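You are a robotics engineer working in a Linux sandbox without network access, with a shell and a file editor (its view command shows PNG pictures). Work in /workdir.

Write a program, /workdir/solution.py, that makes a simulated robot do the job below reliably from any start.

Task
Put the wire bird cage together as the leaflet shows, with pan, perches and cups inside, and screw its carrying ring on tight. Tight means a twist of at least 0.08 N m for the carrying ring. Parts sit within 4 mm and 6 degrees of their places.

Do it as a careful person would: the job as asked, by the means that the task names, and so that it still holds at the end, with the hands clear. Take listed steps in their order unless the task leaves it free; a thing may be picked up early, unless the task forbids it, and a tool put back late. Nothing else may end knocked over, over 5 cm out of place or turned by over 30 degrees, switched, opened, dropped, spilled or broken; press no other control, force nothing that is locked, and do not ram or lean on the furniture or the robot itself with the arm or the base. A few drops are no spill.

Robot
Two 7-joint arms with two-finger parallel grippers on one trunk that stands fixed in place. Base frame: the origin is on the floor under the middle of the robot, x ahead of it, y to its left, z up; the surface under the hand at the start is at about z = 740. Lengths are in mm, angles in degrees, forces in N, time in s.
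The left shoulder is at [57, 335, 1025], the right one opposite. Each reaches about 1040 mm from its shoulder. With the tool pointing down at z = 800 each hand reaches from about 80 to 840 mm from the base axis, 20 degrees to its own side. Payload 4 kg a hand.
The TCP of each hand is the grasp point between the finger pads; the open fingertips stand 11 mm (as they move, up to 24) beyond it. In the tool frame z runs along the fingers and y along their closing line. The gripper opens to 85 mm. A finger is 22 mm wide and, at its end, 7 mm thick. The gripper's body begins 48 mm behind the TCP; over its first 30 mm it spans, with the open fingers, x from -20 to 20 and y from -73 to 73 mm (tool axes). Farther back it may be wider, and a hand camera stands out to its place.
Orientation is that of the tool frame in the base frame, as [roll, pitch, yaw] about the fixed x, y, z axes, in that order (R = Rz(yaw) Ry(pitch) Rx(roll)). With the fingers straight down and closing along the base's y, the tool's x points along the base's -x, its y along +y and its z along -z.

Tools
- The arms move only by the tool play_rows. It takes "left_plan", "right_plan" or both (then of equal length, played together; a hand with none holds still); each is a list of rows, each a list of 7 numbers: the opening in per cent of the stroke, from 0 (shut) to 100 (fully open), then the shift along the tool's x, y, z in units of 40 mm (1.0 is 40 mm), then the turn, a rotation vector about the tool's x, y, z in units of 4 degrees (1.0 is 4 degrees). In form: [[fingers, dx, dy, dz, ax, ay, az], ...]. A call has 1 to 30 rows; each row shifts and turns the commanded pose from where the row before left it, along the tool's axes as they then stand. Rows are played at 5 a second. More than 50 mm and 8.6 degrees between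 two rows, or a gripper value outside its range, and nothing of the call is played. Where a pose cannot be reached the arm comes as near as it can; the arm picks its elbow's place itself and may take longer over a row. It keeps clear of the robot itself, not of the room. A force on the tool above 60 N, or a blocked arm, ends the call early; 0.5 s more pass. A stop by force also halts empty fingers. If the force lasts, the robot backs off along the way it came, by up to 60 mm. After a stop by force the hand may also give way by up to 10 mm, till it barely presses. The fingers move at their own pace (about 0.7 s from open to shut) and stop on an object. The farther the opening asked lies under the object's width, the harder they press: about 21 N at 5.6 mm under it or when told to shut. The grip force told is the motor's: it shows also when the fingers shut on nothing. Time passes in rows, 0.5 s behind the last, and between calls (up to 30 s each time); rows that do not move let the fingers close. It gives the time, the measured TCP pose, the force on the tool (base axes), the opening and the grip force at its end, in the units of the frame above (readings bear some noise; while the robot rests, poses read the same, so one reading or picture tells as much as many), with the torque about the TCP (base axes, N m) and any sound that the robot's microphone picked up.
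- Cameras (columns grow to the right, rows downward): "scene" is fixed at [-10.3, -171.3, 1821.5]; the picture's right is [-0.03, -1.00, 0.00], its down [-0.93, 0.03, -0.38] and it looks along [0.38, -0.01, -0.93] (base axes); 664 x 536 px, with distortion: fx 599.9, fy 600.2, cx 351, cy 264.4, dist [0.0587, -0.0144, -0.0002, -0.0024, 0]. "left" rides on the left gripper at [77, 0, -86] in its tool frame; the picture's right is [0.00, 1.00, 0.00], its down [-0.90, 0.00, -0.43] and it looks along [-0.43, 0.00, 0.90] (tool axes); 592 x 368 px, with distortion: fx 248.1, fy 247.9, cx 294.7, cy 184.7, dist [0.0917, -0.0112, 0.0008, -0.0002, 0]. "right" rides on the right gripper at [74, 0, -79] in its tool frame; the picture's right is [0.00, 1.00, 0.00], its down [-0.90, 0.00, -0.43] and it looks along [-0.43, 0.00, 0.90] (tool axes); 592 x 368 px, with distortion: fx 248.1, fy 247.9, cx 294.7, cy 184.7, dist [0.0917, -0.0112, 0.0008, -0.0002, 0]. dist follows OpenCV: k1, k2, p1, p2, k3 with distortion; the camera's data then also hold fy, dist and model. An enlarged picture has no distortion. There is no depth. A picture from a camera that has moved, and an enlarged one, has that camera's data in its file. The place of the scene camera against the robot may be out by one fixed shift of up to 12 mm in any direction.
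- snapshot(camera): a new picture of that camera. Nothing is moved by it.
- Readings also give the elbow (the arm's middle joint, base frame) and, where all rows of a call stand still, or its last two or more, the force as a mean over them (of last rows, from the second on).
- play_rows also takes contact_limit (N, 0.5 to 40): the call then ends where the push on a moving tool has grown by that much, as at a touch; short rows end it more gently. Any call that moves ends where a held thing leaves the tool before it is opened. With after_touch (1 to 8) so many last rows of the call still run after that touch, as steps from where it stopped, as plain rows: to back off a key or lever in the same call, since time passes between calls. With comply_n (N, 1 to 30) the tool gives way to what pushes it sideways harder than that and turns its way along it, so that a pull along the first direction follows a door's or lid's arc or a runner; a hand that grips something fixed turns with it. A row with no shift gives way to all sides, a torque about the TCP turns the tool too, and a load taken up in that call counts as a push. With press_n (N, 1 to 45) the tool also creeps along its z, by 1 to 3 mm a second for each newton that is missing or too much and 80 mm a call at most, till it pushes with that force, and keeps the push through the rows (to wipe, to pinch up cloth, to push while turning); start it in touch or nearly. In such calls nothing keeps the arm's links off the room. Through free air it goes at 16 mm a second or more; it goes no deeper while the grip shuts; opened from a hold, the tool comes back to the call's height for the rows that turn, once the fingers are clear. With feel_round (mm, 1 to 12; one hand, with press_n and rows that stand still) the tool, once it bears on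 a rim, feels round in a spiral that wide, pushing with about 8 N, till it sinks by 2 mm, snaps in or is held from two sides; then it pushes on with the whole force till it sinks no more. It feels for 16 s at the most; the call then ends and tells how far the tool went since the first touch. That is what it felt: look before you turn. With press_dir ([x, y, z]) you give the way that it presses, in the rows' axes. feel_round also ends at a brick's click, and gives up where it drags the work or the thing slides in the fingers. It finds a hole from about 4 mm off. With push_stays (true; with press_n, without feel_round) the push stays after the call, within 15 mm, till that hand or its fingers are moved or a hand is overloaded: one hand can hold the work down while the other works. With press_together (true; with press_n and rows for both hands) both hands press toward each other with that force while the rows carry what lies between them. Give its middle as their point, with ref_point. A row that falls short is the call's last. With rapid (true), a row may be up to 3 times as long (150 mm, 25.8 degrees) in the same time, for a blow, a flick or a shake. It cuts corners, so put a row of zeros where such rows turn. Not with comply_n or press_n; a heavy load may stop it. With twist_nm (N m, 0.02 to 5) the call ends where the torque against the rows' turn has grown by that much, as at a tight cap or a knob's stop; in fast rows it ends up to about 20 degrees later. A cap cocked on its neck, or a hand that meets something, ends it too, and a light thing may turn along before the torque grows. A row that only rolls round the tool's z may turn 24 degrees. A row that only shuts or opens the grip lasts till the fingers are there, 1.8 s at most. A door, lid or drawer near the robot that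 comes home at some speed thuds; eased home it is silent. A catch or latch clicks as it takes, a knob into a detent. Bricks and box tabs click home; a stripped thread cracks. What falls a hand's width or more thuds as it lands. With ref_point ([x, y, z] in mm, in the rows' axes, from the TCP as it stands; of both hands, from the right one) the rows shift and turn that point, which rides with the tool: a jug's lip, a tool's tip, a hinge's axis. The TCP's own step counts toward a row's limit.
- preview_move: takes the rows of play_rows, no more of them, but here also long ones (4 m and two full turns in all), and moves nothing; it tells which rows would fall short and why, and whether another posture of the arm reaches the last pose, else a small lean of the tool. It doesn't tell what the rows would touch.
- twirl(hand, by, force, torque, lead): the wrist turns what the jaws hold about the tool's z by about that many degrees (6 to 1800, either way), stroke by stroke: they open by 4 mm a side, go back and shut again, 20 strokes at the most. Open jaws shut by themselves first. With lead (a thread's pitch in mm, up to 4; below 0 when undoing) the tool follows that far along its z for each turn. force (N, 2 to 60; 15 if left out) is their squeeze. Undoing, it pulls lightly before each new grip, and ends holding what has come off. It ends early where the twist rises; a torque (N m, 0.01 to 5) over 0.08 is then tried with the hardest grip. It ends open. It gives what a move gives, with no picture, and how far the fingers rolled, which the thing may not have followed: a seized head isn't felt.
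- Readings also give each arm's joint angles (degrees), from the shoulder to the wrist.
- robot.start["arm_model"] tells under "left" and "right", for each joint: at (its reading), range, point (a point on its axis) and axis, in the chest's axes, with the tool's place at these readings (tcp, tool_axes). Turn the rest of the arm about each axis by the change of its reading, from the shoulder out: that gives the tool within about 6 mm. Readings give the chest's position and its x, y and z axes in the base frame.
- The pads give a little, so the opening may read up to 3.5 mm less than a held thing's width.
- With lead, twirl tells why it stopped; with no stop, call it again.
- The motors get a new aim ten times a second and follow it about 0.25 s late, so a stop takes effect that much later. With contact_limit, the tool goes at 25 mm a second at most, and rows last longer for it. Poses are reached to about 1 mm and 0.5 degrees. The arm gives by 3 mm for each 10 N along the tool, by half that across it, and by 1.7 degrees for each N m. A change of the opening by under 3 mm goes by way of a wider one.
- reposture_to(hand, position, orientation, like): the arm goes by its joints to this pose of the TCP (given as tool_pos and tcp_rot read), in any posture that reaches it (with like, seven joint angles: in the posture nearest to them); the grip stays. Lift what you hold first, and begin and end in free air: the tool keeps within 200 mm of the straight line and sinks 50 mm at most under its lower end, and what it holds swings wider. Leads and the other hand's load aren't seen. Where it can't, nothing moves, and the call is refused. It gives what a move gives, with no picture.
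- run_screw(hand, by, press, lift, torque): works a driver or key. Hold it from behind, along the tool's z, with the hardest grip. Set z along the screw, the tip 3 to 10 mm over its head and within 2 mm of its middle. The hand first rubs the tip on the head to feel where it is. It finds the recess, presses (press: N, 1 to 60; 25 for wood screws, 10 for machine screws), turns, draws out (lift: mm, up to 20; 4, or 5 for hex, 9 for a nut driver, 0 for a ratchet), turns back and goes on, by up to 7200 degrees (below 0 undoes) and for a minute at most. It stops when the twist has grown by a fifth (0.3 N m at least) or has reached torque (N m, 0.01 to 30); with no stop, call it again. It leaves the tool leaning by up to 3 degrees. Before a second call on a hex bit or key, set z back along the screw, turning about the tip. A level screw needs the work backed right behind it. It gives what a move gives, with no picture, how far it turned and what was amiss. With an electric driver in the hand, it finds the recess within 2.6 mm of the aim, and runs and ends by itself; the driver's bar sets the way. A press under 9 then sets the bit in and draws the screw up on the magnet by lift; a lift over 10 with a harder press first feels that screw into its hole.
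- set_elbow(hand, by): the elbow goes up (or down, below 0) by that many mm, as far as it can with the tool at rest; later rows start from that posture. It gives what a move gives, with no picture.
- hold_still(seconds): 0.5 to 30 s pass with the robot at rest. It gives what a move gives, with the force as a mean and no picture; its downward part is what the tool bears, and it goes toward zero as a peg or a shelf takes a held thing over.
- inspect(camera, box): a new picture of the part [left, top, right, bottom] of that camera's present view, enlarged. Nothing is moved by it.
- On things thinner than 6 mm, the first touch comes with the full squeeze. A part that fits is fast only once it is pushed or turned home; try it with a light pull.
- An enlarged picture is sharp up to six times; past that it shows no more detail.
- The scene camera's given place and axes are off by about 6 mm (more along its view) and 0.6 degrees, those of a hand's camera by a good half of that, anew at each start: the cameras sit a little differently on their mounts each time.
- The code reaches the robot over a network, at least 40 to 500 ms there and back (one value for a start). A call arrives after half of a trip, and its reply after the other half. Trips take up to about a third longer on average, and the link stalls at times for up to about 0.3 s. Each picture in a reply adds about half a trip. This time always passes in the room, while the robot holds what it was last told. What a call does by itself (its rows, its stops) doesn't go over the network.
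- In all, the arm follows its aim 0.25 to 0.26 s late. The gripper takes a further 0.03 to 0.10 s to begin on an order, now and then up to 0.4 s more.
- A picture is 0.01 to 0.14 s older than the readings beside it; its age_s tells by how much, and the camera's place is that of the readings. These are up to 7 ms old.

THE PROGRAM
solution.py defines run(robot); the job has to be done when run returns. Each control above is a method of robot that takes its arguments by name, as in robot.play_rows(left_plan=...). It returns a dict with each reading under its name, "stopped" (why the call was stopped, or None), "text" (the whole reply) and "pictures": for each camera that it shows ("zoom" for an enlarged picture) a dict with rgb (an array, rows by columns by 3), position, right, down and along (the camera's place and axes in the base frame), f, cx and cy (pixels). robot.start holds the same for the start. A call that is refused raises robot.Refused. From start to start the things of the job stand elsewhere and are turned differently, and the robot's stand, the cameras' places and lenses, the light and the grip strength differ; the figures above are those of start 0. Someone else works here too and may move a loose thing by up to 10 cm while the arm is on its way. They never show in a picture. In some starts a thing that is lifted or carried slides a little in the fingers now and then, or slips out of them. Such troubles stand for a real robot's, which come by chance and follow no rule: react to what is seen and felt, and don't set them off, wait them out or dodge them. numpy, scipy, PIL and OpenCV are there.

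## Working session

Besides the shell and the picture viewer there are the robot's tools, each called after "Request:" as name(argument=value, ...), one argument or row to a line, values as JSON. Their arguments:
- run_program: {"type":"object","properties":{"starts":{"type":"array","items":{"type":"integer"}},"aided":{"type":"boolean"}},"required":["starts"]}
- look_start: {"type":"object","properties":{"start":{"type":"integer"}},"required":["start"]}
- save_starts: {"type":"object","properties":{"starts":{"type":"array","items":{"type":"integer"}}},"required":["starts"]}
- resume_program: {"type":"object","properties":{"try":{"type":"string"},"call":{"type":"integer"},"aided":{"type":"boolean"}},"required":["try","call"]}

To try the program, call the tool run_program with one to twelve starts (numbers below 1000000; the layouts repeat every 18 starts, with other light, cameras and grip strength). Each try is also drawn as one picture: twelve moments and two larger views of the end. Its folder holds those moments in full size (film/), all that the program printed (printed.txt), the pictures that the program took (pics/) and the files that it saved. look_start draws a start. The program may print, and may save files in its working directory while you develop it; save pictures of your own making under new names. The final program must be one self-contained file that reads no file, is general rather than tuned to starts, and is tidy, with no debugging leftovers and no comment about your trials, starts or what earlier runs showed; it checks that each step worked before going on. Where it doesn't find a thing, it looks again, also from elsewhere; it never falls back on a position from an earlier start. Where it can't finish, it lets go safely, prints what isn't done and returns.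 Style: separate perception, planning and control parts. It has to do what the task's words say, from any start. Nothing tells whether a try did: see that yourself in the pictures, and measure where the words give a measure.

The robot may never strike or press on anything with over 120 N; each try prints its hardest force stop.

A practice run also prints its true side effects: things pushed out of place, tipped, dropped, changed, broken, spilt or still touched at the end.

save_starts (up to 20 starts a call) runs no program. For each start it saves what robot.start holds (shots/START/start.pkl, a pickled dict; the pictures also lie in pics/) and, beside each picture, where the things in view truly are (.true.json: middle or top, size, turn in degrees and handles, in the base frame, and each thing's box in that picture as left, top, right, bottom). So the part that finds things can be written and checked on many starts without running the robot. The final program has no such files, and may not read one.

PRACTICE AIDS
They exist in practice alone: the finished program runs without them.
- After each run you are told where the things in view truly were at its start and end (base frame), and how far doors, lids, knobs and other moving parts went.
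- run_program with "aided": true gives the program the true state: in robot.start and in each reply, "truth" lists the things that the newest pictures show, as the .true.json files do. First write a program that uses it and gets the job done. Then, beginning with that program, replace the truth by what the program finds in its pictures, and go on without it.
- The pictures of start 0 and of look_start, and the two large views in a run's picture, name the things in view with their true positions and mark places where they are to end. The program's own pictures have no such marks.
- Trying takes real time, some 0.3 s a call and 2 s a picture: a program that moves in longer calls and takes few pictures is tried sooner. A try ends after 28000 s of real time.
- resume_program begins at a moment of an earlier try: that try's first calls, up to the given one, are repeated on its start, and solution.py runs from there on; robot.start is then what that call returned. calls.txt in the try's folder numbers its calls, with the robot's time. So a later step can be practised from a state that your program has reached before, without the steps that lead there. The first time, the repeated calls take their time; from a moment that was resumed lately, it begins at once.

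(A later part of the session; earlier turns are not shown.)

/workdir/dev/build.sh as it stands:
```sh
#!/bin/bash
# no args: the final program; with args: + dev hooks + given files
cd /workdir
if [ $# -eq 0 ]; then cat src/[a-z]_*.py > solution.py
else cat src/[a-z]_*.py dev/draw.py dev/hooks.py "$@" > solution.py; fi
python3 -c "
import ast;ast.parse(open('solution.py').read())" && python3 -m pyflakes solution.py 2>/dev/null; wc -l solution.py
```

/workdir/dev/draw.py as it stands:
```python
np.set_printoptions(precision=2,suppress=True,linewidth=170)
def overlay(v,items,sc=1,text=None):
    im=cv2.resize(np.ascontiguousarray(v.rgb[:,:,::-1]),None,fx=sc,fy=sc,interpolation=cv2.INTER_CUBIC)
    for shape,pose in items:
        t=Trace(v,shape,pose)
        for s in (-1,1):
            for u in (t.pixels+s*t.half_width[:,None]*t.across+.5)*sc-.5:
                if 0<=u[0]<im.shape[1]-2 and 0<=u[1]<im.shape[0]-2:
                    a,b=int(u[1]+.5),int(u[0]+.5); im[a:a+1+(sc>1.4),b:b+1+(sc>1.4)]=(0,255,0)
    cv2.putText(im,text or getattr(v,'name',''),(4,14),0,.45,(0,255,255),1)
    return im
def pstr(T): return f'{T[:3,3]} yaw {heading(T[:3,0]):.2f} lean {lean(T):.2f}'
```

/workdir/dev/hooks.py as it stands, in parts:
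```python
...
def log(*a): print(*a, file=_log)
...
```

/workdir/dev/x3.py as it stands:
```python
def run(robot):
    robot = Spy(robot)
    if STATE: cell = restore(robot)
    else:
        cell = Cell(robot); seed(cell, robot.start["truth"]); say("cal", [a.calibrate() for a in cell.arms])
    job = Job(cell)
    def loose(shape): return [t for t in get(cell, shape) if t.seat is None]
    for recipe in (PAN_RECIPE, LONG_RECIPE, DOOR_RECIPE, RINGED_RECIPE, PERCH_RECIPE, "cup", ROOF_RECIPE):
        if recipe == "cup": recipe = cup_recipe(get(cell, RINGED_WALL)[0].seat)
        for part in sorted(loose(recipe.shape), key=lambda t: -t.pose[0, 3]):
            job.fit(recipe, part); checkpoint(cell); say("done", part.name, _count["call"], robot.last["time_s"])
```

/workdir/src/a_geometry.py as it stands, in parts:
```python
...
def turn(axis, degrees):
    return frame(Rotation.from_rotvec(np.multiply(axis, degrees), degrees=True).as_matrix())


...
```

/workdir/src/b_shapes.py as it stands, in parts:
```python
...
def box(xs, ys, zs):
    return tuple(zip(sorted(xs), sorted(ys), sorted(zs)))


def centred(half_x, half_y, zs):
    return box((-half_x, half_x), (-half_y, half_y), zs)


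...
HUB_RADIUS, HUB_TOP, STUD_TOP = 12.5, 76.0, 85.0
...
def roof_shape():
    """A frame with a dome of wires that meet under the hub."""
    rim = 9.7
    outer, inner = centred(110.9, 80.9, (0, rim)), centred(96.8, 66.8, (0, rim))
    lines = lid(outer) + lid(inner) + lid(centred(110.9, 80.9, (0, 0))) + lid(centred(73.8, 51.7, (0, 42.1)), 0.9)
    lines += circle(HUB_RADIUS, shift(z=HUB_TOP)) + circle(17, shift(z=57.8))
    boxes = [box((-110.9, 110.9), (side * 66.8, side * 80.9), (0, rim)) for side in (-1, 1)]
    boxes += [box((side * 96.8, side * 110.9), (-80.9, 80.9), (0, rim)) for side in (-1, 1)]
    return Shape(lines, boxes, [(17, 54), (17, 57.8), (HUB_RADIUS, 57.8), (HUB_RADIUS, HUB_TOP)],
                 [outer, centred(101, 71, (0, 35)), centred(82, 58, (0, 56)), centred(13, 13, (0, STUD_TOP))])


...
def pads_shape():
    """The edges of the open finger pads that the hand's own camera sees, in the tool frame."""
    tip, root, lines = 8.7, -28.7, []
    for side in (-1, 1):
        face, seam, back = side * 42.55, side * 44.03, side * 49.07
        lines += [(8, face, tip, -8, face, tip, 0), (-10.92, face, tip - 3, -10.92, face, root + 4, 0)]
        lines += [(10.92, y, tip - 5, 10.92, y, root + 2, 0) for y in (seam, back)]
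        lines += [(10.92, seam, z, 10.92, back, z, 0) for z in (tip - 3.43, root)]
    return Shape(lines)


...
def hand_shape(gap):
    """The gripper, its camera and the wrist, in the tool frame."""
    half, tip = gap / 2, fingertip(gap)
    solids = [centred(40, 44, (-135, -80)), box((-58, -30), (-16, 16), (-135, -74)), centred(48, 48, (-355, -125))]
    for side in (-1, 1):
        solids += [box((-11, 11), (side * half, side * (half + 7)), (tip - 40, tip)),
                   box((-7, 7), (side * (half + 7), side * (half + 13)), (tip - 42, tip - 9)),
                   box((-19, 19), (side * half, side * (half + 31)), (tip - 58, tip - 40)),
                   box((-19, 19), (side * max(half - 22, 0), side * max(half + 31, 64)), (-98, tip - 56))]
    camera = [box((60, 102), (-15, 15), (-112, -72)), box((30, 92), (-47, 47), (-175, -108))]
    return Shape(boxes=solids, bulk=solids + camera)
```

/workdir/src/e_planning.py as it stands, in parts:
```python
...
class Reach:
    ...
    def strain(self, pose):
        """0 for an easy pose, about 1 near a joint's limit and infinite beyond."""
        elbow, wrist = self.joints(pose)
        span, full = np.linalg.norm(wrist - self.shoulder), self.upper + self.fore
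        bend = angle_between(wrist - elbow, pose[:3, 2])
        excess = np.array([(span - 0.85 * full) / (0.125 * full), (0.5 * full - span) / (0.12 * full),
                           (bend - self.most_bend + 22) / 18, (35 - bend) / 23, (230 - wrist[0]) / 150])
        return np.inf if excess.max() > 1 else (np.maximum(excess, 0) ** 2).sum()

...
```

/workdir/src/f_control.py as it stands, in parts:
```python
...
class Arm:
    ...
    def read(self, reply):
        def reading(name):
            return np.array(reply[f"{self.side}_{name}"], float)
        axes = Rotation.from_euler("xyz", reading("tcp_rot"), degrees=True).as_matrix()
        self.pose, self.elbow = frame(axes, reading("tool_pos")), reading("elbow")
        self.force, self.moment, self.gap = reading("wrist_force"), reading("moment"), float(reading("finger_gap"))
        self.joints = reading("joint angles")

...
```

```bash
cd /workdir; python3 - <<'PYEOF'
s=open('/workdir/src/b_shapes.py').read()
old=s[s.index('    for side in (-1, 1):\n        solids += [box((-11, 11)'):s.index('    camera = [box((60, 102)')]
new='''    knuckle, crank = np.array([half + 32, tip - 48]), np.array([max(half + 32, 65), -61 - 0.28 * gap])
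    links = np.linspace(knuckle, crank, 4)
    for side in (-1, 1):
        solids += [box((-11, 11), (side * half, side * (half + 7)), (tip - 40, tip)),
                   box((-7, 7), (side * (half + 7), side * (half + 13)), (tip - 42, tip - 9)),
                   box((-19, 19), (side * half, side * (half + 18)), (tip - 58, tip - 40)),
                   box((-19, 19), (side * max(half - 22, 0), side * (half + 18)), (-98, tip - 56))]
        solids += [box((-11, 11), (side * half, side * out), (-98, front + 2))
                   for out, front in zip(links[1:, 0], links[:-1, 1])]
'''
s=s.replace(old,new)
s=s.replace('''                 [outer, centred(101, 71, (0, 35)), centred(82, 58, (0, 56)), centred(13, 13, (0, STUD_TOP))])''','''                 [outer] + [centred(x, y, (0, z)) for x, y, z in dome])''')
s=s.replace('''    boxes = [box((-110.9, 110.9), (side * 66.8''','''    dome = [(99, 69, 31), (88, 61, 43), (74, 52, 51), (52, 36, 58), (13, 13, STUD_TOP)]
    boxes = [box((-110.9, 110.9), (side * 66.8''')
open('/workdir/src/b_shapes.py','w').write(s)
s=open('/workdir/src/e_planning.py').read()
s=s.replace("(0.5 * full - span) / (0.12 * full)","(0.48 * full - span) / (0.13 * full)")
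open('/workdir/src/e_planning.py','w').write(s)
PYEOF
cd dev; (timeout 550 python3 t3.py 0 1 2 3 4 5 6 7 8 > /tmp/a.txt 2>&1 &  timeout 550 python3 t3.py 9 10 11 12 13 14 15 16 17 > /tmp/b.txt 2>&1; wait); cat /tmp/a.txt /tmp/b.txt
```

```text
0 tin:r0 cage:l15 cage:r15 door:r0 cage:r0 wood:r0 wood:r0 feed:r0 feed:r0 cage:r0 t=328 calls=209 cpu=16
1 tin:r0 [long cage wall: there is no free way for the left hand] cage:l45 door:r15 cage:l45 wood:r0 wood:r0 feed:r0 feed:r0 cage:r0 t=307 calls=190 cpu=23
2 tin:r0 cage:l0 cage:l15 door:l0 [ringed cage wall: no hand can take the ringed cage wall to its place] wood:r0 wood:r0 feed:r0 feed:l0 cage:r0 t=284 calls=187 cpu=22
3 tin:r0 cage:l0 cage:l45 door:r0 cage:r15 wood:r0 wood:r0 feed:r0 feed:r0 cage:r0 t=324 calls=211 cpu=27
4 tin:r0 [long cage wall: there is no free way for the right hand] [long cage wall: there is no free way for the right hand] door:r0 cage:l45 wood:r0 wood:r0 feed:r0 feed:r0 cage:r0 t=301 calls=175 cpu=31
5 tin:r0 cage:l30 cage:l15 door:l0 cage:l45 wood:r0 wood:r0 feed:r0 [blue feed cup: no hand can take the blue feed cup to its place] cage:r0 t=298 calls=194 cpu=19
6 tin:r0 cage:l0 cage:l30 door:l0 cage:r0 wood:r0 wood:r0 feed:r0 feed:r0 cage:r0 t=310 calls=206 cpu=16
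7 tin:r0 cage:l0 cage:l45 door:l15 cage:r15 wood:r0 wood:r0 feed:r0 feed:r0 cage:r0 t=326 calls=210 cpu=19
8 tin:r0 cage:l15 cage:l30 door:r0 cage:r15 wood:r0 wood:r0 feed:r0 feed:r0 cage:r0 t=318 calls=209 cpu=15
9 tin:r0 cage:l30 [long cage wall: there is no free way for the right hand] door:r15 cage:l45 wood:r0 wood:r0 feed:r0 feed:r0 cage:r0 t=286 calls=186 cpu=16
10 tin:r0 cage:l15 cage:l15 door:l0 cage:r0 wood:l0 wood:r0 feed:r0 feed:r0 cage:r0 t=307 calls=209 cpu=17
11 tin:r0 cage:l15 [long cage wall: no hand can take the long cage wall to its place] door:r15 cage:r30 wood:r0 wood:r0 feed:r0 feed:r0 cage:r0 t=268 calls=183 cpu=17
12 tin:r0 cage:l0 cage:l30 door:l0 cage:l15 wood:r0 wood:r0 feed:r0 feed:r0 cage:r0 t=320 calls=209 cpu=24
13 tin:r0 cage:l0 cage:l30 door:r0 cage:r15 wood:r0 wood:r0 feed:r0 feed:r0 cage:r0 t=327 calls=211 cpu=23
14 tin:r0 cage:l0 cage:l15 door:l0 cage:r15 wood:r0 wood:r0 feed:r0 feed:r0 cage:r0 t=318 calls=211 cpu=24
15 tin:r0 cage:l0 cage:l15 door:l0 cage:l30 wood:r0 wood:r0 feed:r0 feed:l0 cage:r0 t=308 calls=207 cpu=24
16 tin:r0 cage:l15 [long cage wall: there is no free way for the right hand] door:r0 cage:r0 wood:r0 wood:r0 feed:r0 feed:r0 cage:r0 t=309 calls=190 cpu=21
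17 tin:r0 cage:l30 [long cage wall: no hand can take the long cage wall to its place] door:r15 [ringed cage wall: there is no free way for the right hand] wood:r0 wood:r0 feed:r0 feed:r0 cage:r0 t=254 calls=166 cpu=14
```

```bash
cd /workdir; dev/build.sh dev/xcommon.py dev/x3.py
```

```text
1285 solution.py
```

Request:
run_program(
  starts=[12],
  aided=true,
)

```text
start 12: the program crashed; ended at 196 s after 105 calls; force stops 0; side effects: cage door is still touched; picture: runs/014_start12/film.png
truly, at the start (base frame, mm): cage base middle [404.0, -102.0, 818.0], turned -170.0 degrees; tin pan middle [392.0, -346.0, 758.0], turned -94.0 degrees; cage roof middle [564.0, -368.0, 791.0], turned -94.0 degrees; long cage wall middle [604.0, 206.0, 819.0], turned -93.0 degrees; long cage wall middle [534.0, 210.0, 819.0], turned -93.0 degrees; ringed cage wall middle [456.0, 215.0, 817.0], turned -93.0 degrees; cage door wall middle [361.0, 220.0, 819.0], turned -93.0 degrees; wooden perch middle [385.0, 112.0, 764.0], turned -93.0 degrees; blue feed cup middle [372.0, -513.0, 765.0], turned -8.0 degrees; wooden perch middle [382.0, 69.0, 764.0], turned -93.0 degrees; blue feed cup middle [603.0, -657.0, 756.0], turned -29.0 degrees; carrying ring middle [503.0, -654.0, 765.0], turned -136.0 degrees; parts board middle [469.0, 179.0, 755.0], turned -93.0 degrees; parts board middle [488.0, -387.0, 744.0], turned -94.0 degrees; leaflet middle [824.0, -85.0, 873.0], turned -98.0 degrees
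truly, at the end (base frame, mm): cage base middle [403.0, -103.0, 818.0], turned -171.0 degrees; tin pan middle [406.0, -104.0, 763.0], turned 10.0 degrees; cage roof middle [564.0, -368.0, 791.0], turned -94.0 degrees; long cage wall middle [392.0, -37.0, 824.0], turned -171.0 degrees; long cage wall middle [413.0, -168.0, 824.0], turned 9.0 degrees; ringed cage wall middle [456.0, 215.0, 817.0], turned -93.0 degrees; cage door wall middle [304.0, -121.0, 990.0], turned -81.0 degrees; wooden perch middle [385.0, 112.0, 764.0], turned -93.0 degrees; blue feed cup middle [372.0, -513.0, 765.0], turned -8.0 degrees; wooden perch middle [382.0, 69.0, 764.0], turned -93.0 degrees; blue feed cup middle [603.0, -657.0, 756.0], turned -29.0 degrees; parts board middle [488.0, -387.0, 744.0], turned -94.0 degrees
cal [np.True_, np.True_]
landed tin pan [-0.22 -0.91  4.15 -0.14 -0.04  0.15]
landed tin pan [-1.24 -1.25  2.12 -0.14  0.06  0.15]
check tin pan 0.93 [ 1.98 -1.77 -0.32  0.39  0.94  0.93]
done tin pan 25 57.4
landed long cage wall [-0.14  0.62  3.98 -0.24  0.15  0.34]
landed long cage wall [ 0.37  0.11  1.97  0.   -0.18  0.31]
check long cage wall 0.91 [-0.93 -1.36 -0.68 -0.46  0.07 -0.04]
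done long cage wall 63 121.7
landed long cage wall [-1.67  0.07  1.66 -0.03  0.05 -0.07]
check long cage wall 0.86 [-0.21  0.72  0.25  0.21  0.13  0.05]
done long cage wall 89 164.5
Traceback (most recent call last):
  File "solution.py", line 1285, in run
    job.fit(recipe, part); checkpoint(cell); say("done", part.name, _count["call"], robot.last["time_s"])
    ~~~~~~~^^^^^^^^^^^^^^
  File "solution.py", line 1149, in fit
    self.set_in(arm, recipe, part, seat)
    ~~~~~~~~~~~^^^^^^^^^^^^^^^^^^^^^^^^^
  File "solution.py", line 1111, in set_in
    self.measure(arm, recipe, seat, recipe.slack)
    ~~~~~~~~~~~~^^^^^^^^^^^^^^^^^^^^^^^^^^^^^^^^^
  File "solution.py", line 1083, in measure
    cell.find_load(arm, views, spread)
    ~~~~~~~~~~~~~~^^^^^^^^^^^^^^^^^^^^
  File "solution.py", line 1004, in find_load
    raise Trouble(f"the part in the {arm.side} hand cannot be made out")
<run_path>.Trouble: the part in the left hand cannot be made out
```

```bash
cd /workdir; cat > dev/lg.sh <<'PYEOF'
#!/bin/bash
# dev/lg.sh RUN [from] [to] : condensed log
f=$(ls /workdir/runs/$1*/log.txt)
grep -v " inspect " $f | sed -E 's/ +(left|right) joints allow a turn[^|]*//; s/play_rows //; s/_plan//; s/, .comply_n.: 30.0/,S/; s/contact_limit/cl/; s/\[.v[0-9]+_(c[0-9]+[lr]).*/\1/' | tr -d "'" | sed -n "${2:-1},${3:-\$}p" | cut -c1-${W:-210}
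PYEOF
chmod +x dev/lg.sh; dev/lg.sh 014 1 130
```

```text
  fit 0 PADS q=0.99 n=240 [ 562.69  415.34 1010.04] yaw -179.89 lean 179.83 moved [-0.88  3.84  0.76 -0.1   0.14 -0.21] c1l
  fit 1 PADS q=0.98 n=238 [ 447.88  -98.56 1067.95] yaw -179.95 lean 179.63 moved [ 0.82  1.74  3.35 -0.16 -0.33 -0.05] c2r
## cal [np.True_, np.True_]
3 7.6 {right: 30}  r [452.5, -291.5, 927.3] [179.7, 0.0, -48.3] F[0.2, -0.2, 0.6] M[-0.01, 0.0, 0.03] gap 84.9 J[22, 20, 22, 107, -9, 55, -45]
4 9.7 {right: 7}  r [452.4, -329.7, 898.3] [-179.8, 0.0, -93.8] F[-0.6, -0.4, -0.5] M[0.01, 0.0, 0.0] gap 84.9 J[24, 23, 32, 111, -16, 50, -77]
  fit 2 PAN q=0.97 n=240 [ 391.56 -345.73  749.74] yaw -94.01 lean 0.11 moved [-0.24 -0.46  0.74  0.04 -0.1  -0.01] c5r
6 12.2 {right: 7}  r [453.8, -331.4, 814.7] [-179.8, 0.0, -93.7] F[0.6, -0.6, 1.0] M[0.04, 0.0, 0.02] gap 27.7 J[19, 33, 27, 116, -24, 37, -70]
  fit 3 PAN q=0.99 n=149 [ 391.85 -345.4   750.46] yaw -93.85 lean 0.19 moved [-0.35  0.27  0.72 -0.15 -0.06  0.17] c7r
8 13.4 {right: 1,S}  r [452.5, -328.9, 813.4] [-179.8, 0.0, -93.7] F[-0.6, 0.6, 0.3] M[0.01, -0.01, 0.01] gap 27.7 J[19, 33, 26, 116, -24, 36, -70]
9 15.4 {right: 6,S, cl: 4}  r [452.7, -330.4, 777.8] [-179.8, 0.0, -93.7] F[-0.5, -0.9, 0.3] M[0.0, -0.01, 0.0] gap 27.7 J[16, 37, 23, 117, -28, 31, -67]
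10 16.5 {right: 1}  r [452.7, -330.2, 778.1] [-179.8, 0.0, -93.7] F[0.4, 0.3, 1.1] M[0.08, 0.0, -0.04] gap 2.9 J[16, 37, 23, 117, -28, 31, -67]
11 17.9 {right: 4}  r [453.3, -330.0, 823.7] [-179.7, 0.1, -93.7] F[0.2, 0.3, -0.3] M[0.02, -0.09, -0.01] gap 2.9 J[20, 32, 28, 116, -23, 38, -71]
12 23.1 {right: 22}  r [377.4, -44.8, 945.8] [-179.6, 0.4, 9.8] F[0.8, -0.9, -0.6] M[0.03, 0.03, 0.04] gap 2.9 J[44, 22, 3, 99, -2, 60, -30]
  fit 4 PAN q=0.87 n=86 [404.36 -99.48 917.11] yaw 8.88 lean 2.01 moved [-1.64  1.16 -0.72  0.35  1.72 -0.78] c13r
  fit 5 BASE q=0.78 n=141 [ 406.1  -102.96  739.49] yaw -170.29 lean 0.11 moved [-1.9   1.31 -0.51  0.11  0.01 -0.29] c14r
15 25.0 {right: 2,S}  r [377.2, -48.9, 937.5] [179.7, -1.6, 10.8] F[-0.2, 0.4, -1.5] M[0.08, 0.04, 0.07] gap 2.9 J[45, 21, 4, 102, 0, 56, -31]
16 32.1 {right: 27,S, cl: 4}  r [377.1, -49.5, 785.0] [179.7, -1.6, 10.8] F[-1.1, -0.5, -1.5] M[0.08, 0.01, 0.01] gap 2.9 J[44, 37, 3, 112, -1, 30, -30] STOP stopped in row 27 (right hand): the force on the too
## landed tin pan [-0.22 -0.91  4.15 -0.14 -0.04  0.15]
17 38.5 {right: 24,S, cl: 8}  r [378.0, -48.9, 926.7] [179.7, -1.6, 10.8] F[0.3, -0.6, -1.2] M[0.04, 0.04, -0.01] gap 2.9 J[44, 22, 3, 102, 0, 54, -31]
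18 39.6 {right: 2,S}  r [377.1, -48.0, 936.4] [179.7, -1.6, 10.8] F[-0.8, 0.1, -0.3] M[0.04, 0.05, -0.02] gap 2.9 J[44, 21, 3, 102, 0, 56, -31]
19 40.4 {right: 1,S}  r [377.3, -49.2, 936.8] [179.7, -1.6, 10.7] F[0.2, -0.2, -1.0] M[0.06, 0.0, 0.01] gap 2.9 J[44, 21, 3, 102, 0, 56, -31]
20 47.6 {right: 27,S, cl: 4}  r [376.2, -50.0, 783.0] [179.7, -1.5, 10.8] F[-0.6, 0.0, 0.0] M[0.0, 0.1, 0.0] gap 2.9 J[44, 37, 2, 112, 0, 30, -31] STOP stopped in row 27 (right hand): the force on the tool chan
## landed tin pan [-1.24 -1.25  2.12 -0.14  0.06  0.15]
21 48.6 {right: 1}  r [376.2, -49.9, 783.0] [179.7, -1.5, 10.8] F[-0.1, -0.2, -0.4] M[-0.01, 0.03, 0.02] gap 22.6 J[44, 37, 2, 112, 0, 30, -31]
22 55.7 {right: 28,S, cl: 5}  r [377.3, -48.8, 946.1] [179.7, -1.6, 10.8] F[0.0, 0.4, -0.2] M[0.03, 0.02, 0.0] gap 22.6 J[44, 21, 2, 101, 0, 58, -31]
23 57.4 {right: 5}  r [377.3, -48.8, 1015.7] [179.7, -1.6, 10.8] F[-0.1, 0.3, 0.0] M[0.0, 0.04, 0.01] gap 84.6 J[44, 16, 2, 93, 0, 70, -31]
  fit 6 BASE q=0.88 n=600 [ 404.55 -103.15  739.54] yaw -170.20 lean 0.26 moved [ 1.56 -0.07  0.05  0.01  0.22  0.09] c24r
  fit 7 PAN q=0.93 n=396 [ 406.74 -104.54  753.24] yaw 10.73 lean 0.76 moved [ 1.98 -1.77 -0.32  0.39  0.94  0.93] c24r
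## check tin pan 0.93 [ 1.98 -1.77 -0.32  0.39  0.94  0.93]
CHECKPOINT 25
## done tin pan 25 57.4
26 63.8 {right: 20}  r [301.9, -183.7, 1064.8] [179.8, 29.8, -120.1] F[-0.5, -0.9, 1.2] M[-0.02, -0.05, -0.02] gap 84.6 J[27, -20, 15, 126, -20, 55, -123]
  fit 8 BASE q=0.91 n=600 [ 404.74 -101.56  740.06] yaw -170.04 lean 0.22 moved [-0.46 -1.53  0.52  0.09 -0.14  0.15] c27r
28 68.2 {left: 15}  l [675.0, 203.3, 1006.5] [-176.0, -0.2, 87.1] F[0.7, -0.2, -0.7] M[0.03, -0.01, 0.04] gap 85.4 J[14, 53, 11, 30, -9, 101, -96]
  fit 9 LONG_WALL q=0.73 n=600 [594.69 207.05 750.03] yaw -93.33 lean 4.41 moved [-0.56 -0.77  0.49 -0.4   0.27 -0.31] c29l
30 70.6 {left: 5}  l [605.8, 206.1, 929.4] [-175.9, -0.1, 86.8] F[0.2, 0.1, -0.5] M[0.0, 0.02, -0.01] gap 27.7 J[18, 42, 11, 66, -8, 76, -94]
  fit 10 LONG_WALL q=0.77 n=600 [592.9  207.06 750.08] yaw -92.18 lean 4.02 moved [ 0.09 -1.78 -0.09  0.39 -0.05  1.15] c31l
32 72.1 {left: 1,S}  l [603.9, 205.6, 927.4] [-175.7, -0.6, 87.8] F[-0.3, 0.3, -0.1] M[0.0, 0.01, 0.02] gap 27.7 J[18, 42, 11, 67, -8, 76, -95]
33 74.2 {left: 6,S, cl: 4}  l [601.8, 206.0, 892.1] [-175.6, -0.6, 87.9] F[-0.4, 0.0, -0.2] M[-0.01, 0.01, 0.0] gap 27.7 J[18, 44, 11, 70, -8, 71, -95]
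34 75.2 {left: 1}  l [602.7, 206.0, 892.9] [-176.1, -0.5, 87.6] F[1.3, 0.0, 0.5] M[-0.08, -0.23, -0.13] gap 2.7 J[18, 44, 11, 71, -8, 70, -95]
35 76.6 {left: 4}  l [600.7, 205.2, 937.6] [-175.7, -0.5, 87.9] F[-0.4, -0.1, -1.1] M[0.02, 0.03, -0.01] gap 2.6 J[18, 41, 12, 66, -8, 77, -95]
36 81.4 {left: 19}  l [393.2, -31.5, 1062.1] [179.7, 0.2, 9.9] F[0.1, 0.3, -0.9] M[0.01, -0.01, 0.0] gap 3.0 J[42, 25, -8, 71, 3, 84, -60]
  fit 11 LONG_WALL q=0.87 n=1421 [392.13 -33.18 915.56] yaw -169.47 lean 1.22 moved [ 0.22  0.81 -3.38  0.48 -0.57  0.44] c37r
  fit 12 BASE q=0.91 n=1244 [ 404.52 -102.25  740.95] yaw -170.14 lean 0.10 moved [ 0.33  0.65  0.89 -0.11 -0.06 -0.1 ] c37r
40 85.0 {left: 2,S}  l [390.2, -32.6, 1048.8] [-179.8, -1.1, 8.9] F[-0.4, 0.1, -0.6] M[-0.03, 0.01, -0.03] gap 3.0 J[43, 25, -8, 74, 4, 81, -60]
41 85.9 {left: 1,S}  l [391.6, -33.5, 1048.7] [-179.3, -1.0, 9.4] F[-0.3, 0.5, -0.3] M[0.02, -0.02, -0.01] gap 3.0 J[44, 26, -8, 73, 5, 82, -61]
  fit 13 LONG_WALL q=0.89 n=1485 [393.72 -32.18 902.27] yaw -170.00 lean 0.28 moved [-0.58  0.14  0.11  0.2   0.06 -0.05] c42r
  fit 14 BASE q=0.90 n=1367 [ 404.5  -102.23  741.04] yaw -170.14 lean 0.12 moved [ 0.01 -0.03  0.09  0.03 -0.02 -0.  ] c42r
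45 89.4 {left: 1,S}  l [390.4, -34.0, 1046.8] [-179.3, -1.0, 9.4] F[-0.1, 0.4, -0.3] M[-0.02, -0.02, -0.03] gap 3.0 J[44, 26, -8, 73, 5, 81, -61]
46 95.9 {left: 25,S, cl: 4}  l [390.8, -34.6, 905.3] [-179.3, -0.9, 9.6] F[-1.0, 1.3, -0.3] M[-0.01, 0.02, 0.11] gap 3.0 J[44, 33, -7, 89, 6, 58, -62] STOP stopped in row 25 (left hand): the force on the tool c
## landed long cage wall [-0.14  0.62  3.98 -0.24  0.15  0.34]
47 102.3 {left: 24,S, cl: 8}  l [391.0, -33.6, 1049.9] [-179.4, -0.9, 9.5] F[-0.1, 0.3, -1.6] M[0.0, 0.0, 0.03] gap 3.0 J[44, 26, -7, 73, 4, 82, -60]
48 103.2 {left: 1,S}  l [390.9, -33.8, 1048.3] [-179.3, -0.9, 9.5] F[-0.1, -0.3, -1.3] M[0.01, 0.01, 0.0] gap 3.0 J[44, 26, -7, 73, 4, 82, -60]
  fit 15 LONG_WALL q=0.89 n=1489 [392.42 -32.76 901.89] yaw -170.03 lean 0.09 moved [ 0.39  0.17  0.03  0.16 -0.24 -0.13] c49r
  fit 16 BASE q=0.90 n=1365 [ 404.6  -102.79  741.09] yaw -170.24 lean 0.14 moved [-0.    0.57  0.05  0.02 -0.01 -0.1 ] c49r
52 106.4 {left: 1,S}  l [391.4, -34.9, 1047.2] [-179.4, -0.9, 9.5] F[0.2, 0.3, -0.5] M[0.02, -0.02, 0.02] gap 3.0 J[44, 26, -7, 73, 4, 82, -61]
53 107.3 {left: 1,S}  l [391.0, -33.7, 1046.8] [-179.4, -0.9, 9.5] F[-1.1, 0.8, -0.5] M[0.02, 0.01, 0.0] gap 3.0 J[44, 26, -7, 73, 4, 81, -60]
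54 108.1 {left: 1,S}  l [390.0, -34.0, 1047.7] [-179.4, -0.9, 9.5] F[0.2, 0.9, -0.7] M[0.01, 0.0, -0.01] gap 3.0 J[44, 26, -7, 73, 4, 82, -61]
55 109.0 {left: 1,S}  l [392.0, -33.9, 1047.7] [-179.4, -0.9, 9.5] F[-0.9, 0.6, -0.9] M[0.01, 0.01, -0.01] gap 3.0 J[44, 26, -7, 73, 4, 82, -60]
56 109.8 {left: 1,S}  l [390.8, -35.0, 1047.2] [-179.4, -0.9, 9.4] F[1.6, -0.2, -0.4] M[0.05, 0.03, 0.0] gap 3.0 J[44, 26, -7, 73, 4, 81, -61]
57 110.6 {left: 1,S}  l [390.7, -33.3, 1046.5] [-179.4, -0.9, 9.5] F[0.1, -0.4, -1.0] M[0.02, -0.01, 0.02] gap 3.0 J[44, 26, -7, 73, 4, 81, -60]
58 111.5 {left: 1,S}  l [390.9, -34.0, 1047.8] [-179.3, -0.9, 9.5] F[0.0, 0.0, 0.3] M[-0.02, -0.01, -0.01] gap 3.0 J[44, 26, -7, 73, 4, 82, -60]
59 118.1 {left: 26,S, cl: 4}  l [391.0, -34.2, 903.3] [-179.4, -0.8, 9.6] F[0.9, 0.6, 0.6] M[-0.02, 0.07, 0.06] gap 3.0 J[44, 33, -6, 89, 5, 58, -62] STOP stopped in row 26 (left hand): the force on the tool ch
## landed long cage wall [ 0.37  0.11  1.97  0.   -0.18  0.31]
60 119.3 {left: 1}  l [391.0, -34.2, 903.3] [-179.4, -0.8, 9.6] F[0.3, -0.2, 0.0] M[0.0, -0.02, -0.03] gap 22.8 J[44, 33, -6, 89, 5, 58, -62]
61 121.7 {left: 8,S, cl: 5}  l [391.4, -34.3, 948.0] [-179.5, -0.9, 9.6] F[-0.1, -0.3, -0.5] M[-0.05, -0.01, -0.01] gap 22.8 J[44, 30, -7, 85, 5, 65, -61]
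  fit 17 BASE q=0.85 n=600 [ 404.79 -102.28  740.82] yaw -170.25 lean 0.09 moved [-0.27 -0.48 -0.27 -0.05  0.02 -0.01] c62r
  fit 18 LONG_WALL q=0.91 n=1200 [393.53 -31.28 754.02] yaw -170.29 lean 0.39 moved [-0.93 -1.36 -0.68 -0.46  0.07 -0.04] c62r
## check long cage wall 0.91 [-0.93 -1.36 -0.68 -0.46  0.07 -0.04]
CHECKPOINT 63
## done long cage wall 63 121.7
64 125.5 {right: 6}  r [327.5, -320.8, 1066.4] [179.7, 29.8, -120.1] F[-0.8, -0.8, 0.5] M[0.02, 0.0, 0.01] gap 84.6 J[26, -17, 46, 120, -19, 67, -95]
  fit 19 BASE q=0.84 n=600 [ 404.45 -101.25  740.63] yaw -170.22 lean 0.14 moved [ 0.16 -1.07 -0.18  0.06 -0.02  0.03] c65r
66 130.0 {left: 16}  l [464.5, 216.8, 1015.8] [175.5, -29.9, -90.9] F[0.2, -0.3, -0.8] M[0.0, 0.01, 0.0] gap 85.0 J[-45, 35, -64, 93, 1, 68, 78]
  fit 20 LONG_WALL q=0.85 n=600 [525.59 211.73 749.08] yaw -93.29 lean 4.37 moved [-1.29  0.16 -0.39 -0.36 -0.19 -0.31] c67l
68 132.5 {left: 6}  l [536.4, 216.1, 924.5] [175.0, -29.9, -90.8] F[0.4, 0.0, 0.6] M[0.01, 0.02, -0.01] gap 27.8 J[-34, 48, -55, 87, 8, 62, 79]
  fit 21 LONG_WALL q=0.98 n=427 [524.72 211.82 749.17] yaw -93.21 lean 4.49 moved [-0.04 -0.87  0.02 -0.12 -0.01  0.08] c69l
70 133.9 {left: 1,S}  l [536.2, 216.2, 926.2] [175.1, -29.9, -90.8] F[0.0, -1.2, 0.5] M[0.0, 0.0, -0.01] gap 27.8 J[-34, 48, -55, 87, 8, 62, 79]
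71 136.0 {left: 6,S, cl: 4}  l [535.5, 216.7, 890.0] [175.1, -29.9, -90.8] F[0.0, 0.0, -0.8] M[-0.04, 0.03, -0.02] gap 27.8 J[-34, 51, -53, 89, 10, 57, 80]
72 137.0 {left: 1}  l [535.5, 217.0, 889.9] [175.1, -29.9, -90.8] F[-0.3, 0.0, -0.4] M[-0.03, -0.03, -0.03] gap 2.8 J[-34, 51, -53, 89, 10, 57, 80]
73 138.4 {left: 4}  l [537.1, 217.6, 935.3] [175.1, -29.9, -90.8] F[0.8, 0.7, -0.9] M[0.02, 0.0, 0.01] gap 2.8 J[-34, 47, -55, 86, 7, 63, 79]
74 144.6 {left: 25}  l [410.9, -171.1, 1063.5] [179.8, -29.8, 9.7] F[0.3, 0.0, -0.1] M[0.01, 0.01, -0.02] gap 2.8 J[78, 37, 19, 60, 18, 76, -76]
  fit 22 LONG_WALL q=0.89 n=1358 [ 416.77 -170.95  924.01] yaw 10.10 lean 0.72 moved [ 0.5  -0.4   1.64  0.02  0.64  0.49] c75r
  fit 23 BASE q=0.89 n=1560 [ 404.78 -102.01  740.37] yaw -170.24 lean 0.31 moved [-0.19  0.8  -0.27  0.16 -0.   -0.03] c75r
78 148.5 {left: 3,S}  l [409.6, -171.6, 1040.6] [179.8, -30.3, 9.7] F[0.0, 0.1, -0.6] M[0.02, -0.04, -0.01] gap 2.8 J[79, 37, 19, 64, 18, 73, -78]
79 149.4 {left: 1,S}  l [408.9, -172.1, 1041.3] [-179.8, -30.6, 9.2] F[0.0, -0.2, 0.5] M[-0.02, 0.01, -0.01] gap 2.8 J[79, 37, 19, 63, 19, 73, -78]
  fit 24 LONG_WALL q=0.89 n=1476 [ 417.   -170.63  902.39] yaw 9.73 lean 0.23 moved [ 0.47  0.13  0.48 -0.12  0.05 -0.07] c80r
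  fit 25 BASE q=0.88 n=1741 [ 404.77 -101.79  740.43] yaw -170.24 lean 0.22 moved [-0.03 -0.22  0.06 -0.09 -0.01  0.  ] c80r
83 153.2 {left: 1,S}  l [409.5, -173.0, 1039.2] [-179.9, -30.6, 9.2] F[0.0, -0.6, -0.9] M[-0.02, 0.01, -0.01] gap 2.8 J[79, 38, 19, 63, 19, 73, -78]
84 154.1 {left: 1,S}  l [408.2, -172.1, 1040.5] [-180.0, -30.6, 9.2] F[-0.5, -0.5, -0.2] M[-0.02, 0.06, -0.03] gap 2.8 J[79, 37, 19, 64, 19, 73, -78]
85 160.7 {left: 26,S, cl: 4}  l [407.4, -172.6, 895.3] [-179.9, -30.4, 9.2] F[1.1, -0.4, 1.0] M[-0.05, 0.08, 0.02] gap 2.8 J[80, 45, 20, 78, 20, 53, -87] STOP stopped in row 26 (left hand): the force on the too
## landed long cage wall [-1.67  0.07  1.66 -0.03  0.05 -0.07]
86 161.8 {left: 1}  l [407.4, -172.6, 895.3] [-179.9, -30.4, 9.2] F[-0.9, 0.7, 0.4] M[0.0, -0.02, 0.0] gap 22.9 J[80, 45, 20, 78, 20, 53, -87]
87 164.5 {left: 9,S, cl: 5}  l [407.7, -172.2, 947.3] [-179.9, -30.4, 9.2] F[0.1, -0.7, -0.1] M[0.0, -0.01, -0.01] gap 22.9 J[80, 42, 19, 74, 19, 60, -84]
  fit 26 BASE q=0.84 n=600 [ 403.71 -101.8   740.05] yaw -170.62 lean 0.26 moved [ 1.05 -0.18 -0.37  0.04  0.05 -0.37] c88r
  fit 27 LONG_WALL q=0.86 n=1200 [ 414.85 -170.61  754.62] yaw 9.43 lean 0.10 moved [-0.21  0.72  0.25  0.21  0.13  0.05] c88r
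## check long cage wall 0.86 [-0.21  0.72  0.25  0.21  0.13  0.05]
CHECKPOINT 89
## done long cage wall 89 164.5
90 171.2 {left: 18}  l [398.4, 471.2, 1088.9] [180.0, 0.0, 9.5] F[0.0, -0.2, -0.6] M[0.0, 0.02, -0.02] gap 22.9 J[21, 9, 52, 92, -7, 83, 22]
91 174.8 {right: 14}  r [425.7, -206.9, 1048.5] [-180.0, 29.9, -36.1] F[0.3, 1.3, -0.3] M[-0.02, 0.02, 0.01] gap 84.6 J[26, 29, 38, 80, -30, 104, -25]
  fit 28 BASE q=0.74 n=600 [ 403.23 -102.89  740.51] yaw -170.48 lean 0.28 moved [0.65 1.01 0.45 0.   0.06 0.13] c92r
93 179.3 {left: 16}  l [295.6, 224.4, 1017.9] [175.9, 0.1, -93.2] F[-0.3, 0.7, 0.3] M[0.01, -0.02, 0.02] gap 85.1 J[46, -2, 23, 114, 0, 72, 70]
  fit 29 DOOR_WALL q=0.84 n=600 [356.18 221.19 749.71] yaw -93.21 lean 4.38 moved [-0.94 -0.03  0.48 -0.38 -0.1  -0.22] c94l
95 181.8 {left: 6}  l [366.6, 222.2, 927.4] [175.7, -0.3, -93.3] F[0.5, -0.6, 0.7] M[0.0, 0.03, 0.01] gap 28.5 J[42, 15, 29, 116, -10, 56, 86]
  fit 30 DOOR_WALL q=0.89 n=600 [353.72 221.33 749.8 ] yaw -93.28 lean 4.68 moved [ 0.   -2.47 -0.1  -0.31  0.   -0.07] c96l
97 183.2 {left: 1,S}  l [365.1, 220.7, 928.0] [175.8, -0.3, -93.3] F[-0.1, -0.4, -0.7] M[0.02, -0.01, -0.02] gap 28.5 J[42, 14, 29, 116, -10, 56, 86]
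98 185.3 {left: 6,S, cl: 4}  l [365.2, 221.1, 892.1] [175.7, -0.3, -93.2] F[-0.5, -0.3, -0.1] M[0.02, -0.01, -0.01] gap 28.5 J[40, 18, 28, 119, -12, 50, 88]
99 186.5 {left: 1}  l [365.3, 221.0, 892.2] [175.8, -0.3, -93.3] F[0.8, -0.6, 0.4] M[-0.06, -0.04, -0.03] gap 2.0 J[40, 18, 28, 119, -12, 49, 88]
100 187.9 {left: 4}  l [364.8, 222.2, 936.6] [175.8, -0.3, -93.3] F[0.3, 0.2, -0.6] M[0.0, 0.01, -0.03] gap 2.0 J[41, 13, 28, 115, -9, 58, 85]
101 190.6 {right: 9}  r [401.0, -468.4, 1089.3] [179.8, 0.2, -36.3] F[-0.7, -0.1, 0.7] M[0.02, -0.03, 0.01] gap 84.6 J[18, 9, 48, 91, -7, 83, -6]
102 194.9 {left: 17}  l [302.8, -120.9, 1064.2] [-179.6, -0.4, -80.6] F[-0.8, 1.0, -1.3] M[0.03, -0.03, -0.02] gap 2.0 J[72, 28, 18, 67, -8, 86, 25]
  fit 31 DOOR_WALL q=0.00 n=0 [ 302.77 -121.51  921.33] yaw -80.57 lean 0.23 moved [0. 0. 0. 0. 0. 0.] c103r
  fit 32 DOOR_WALL q=0.00 n=0 [ 302.77 -121.51  921.33] yaw -80.57 lean 0.23 moved [0. 0. 0. 0. 0. 0.] c103r
```

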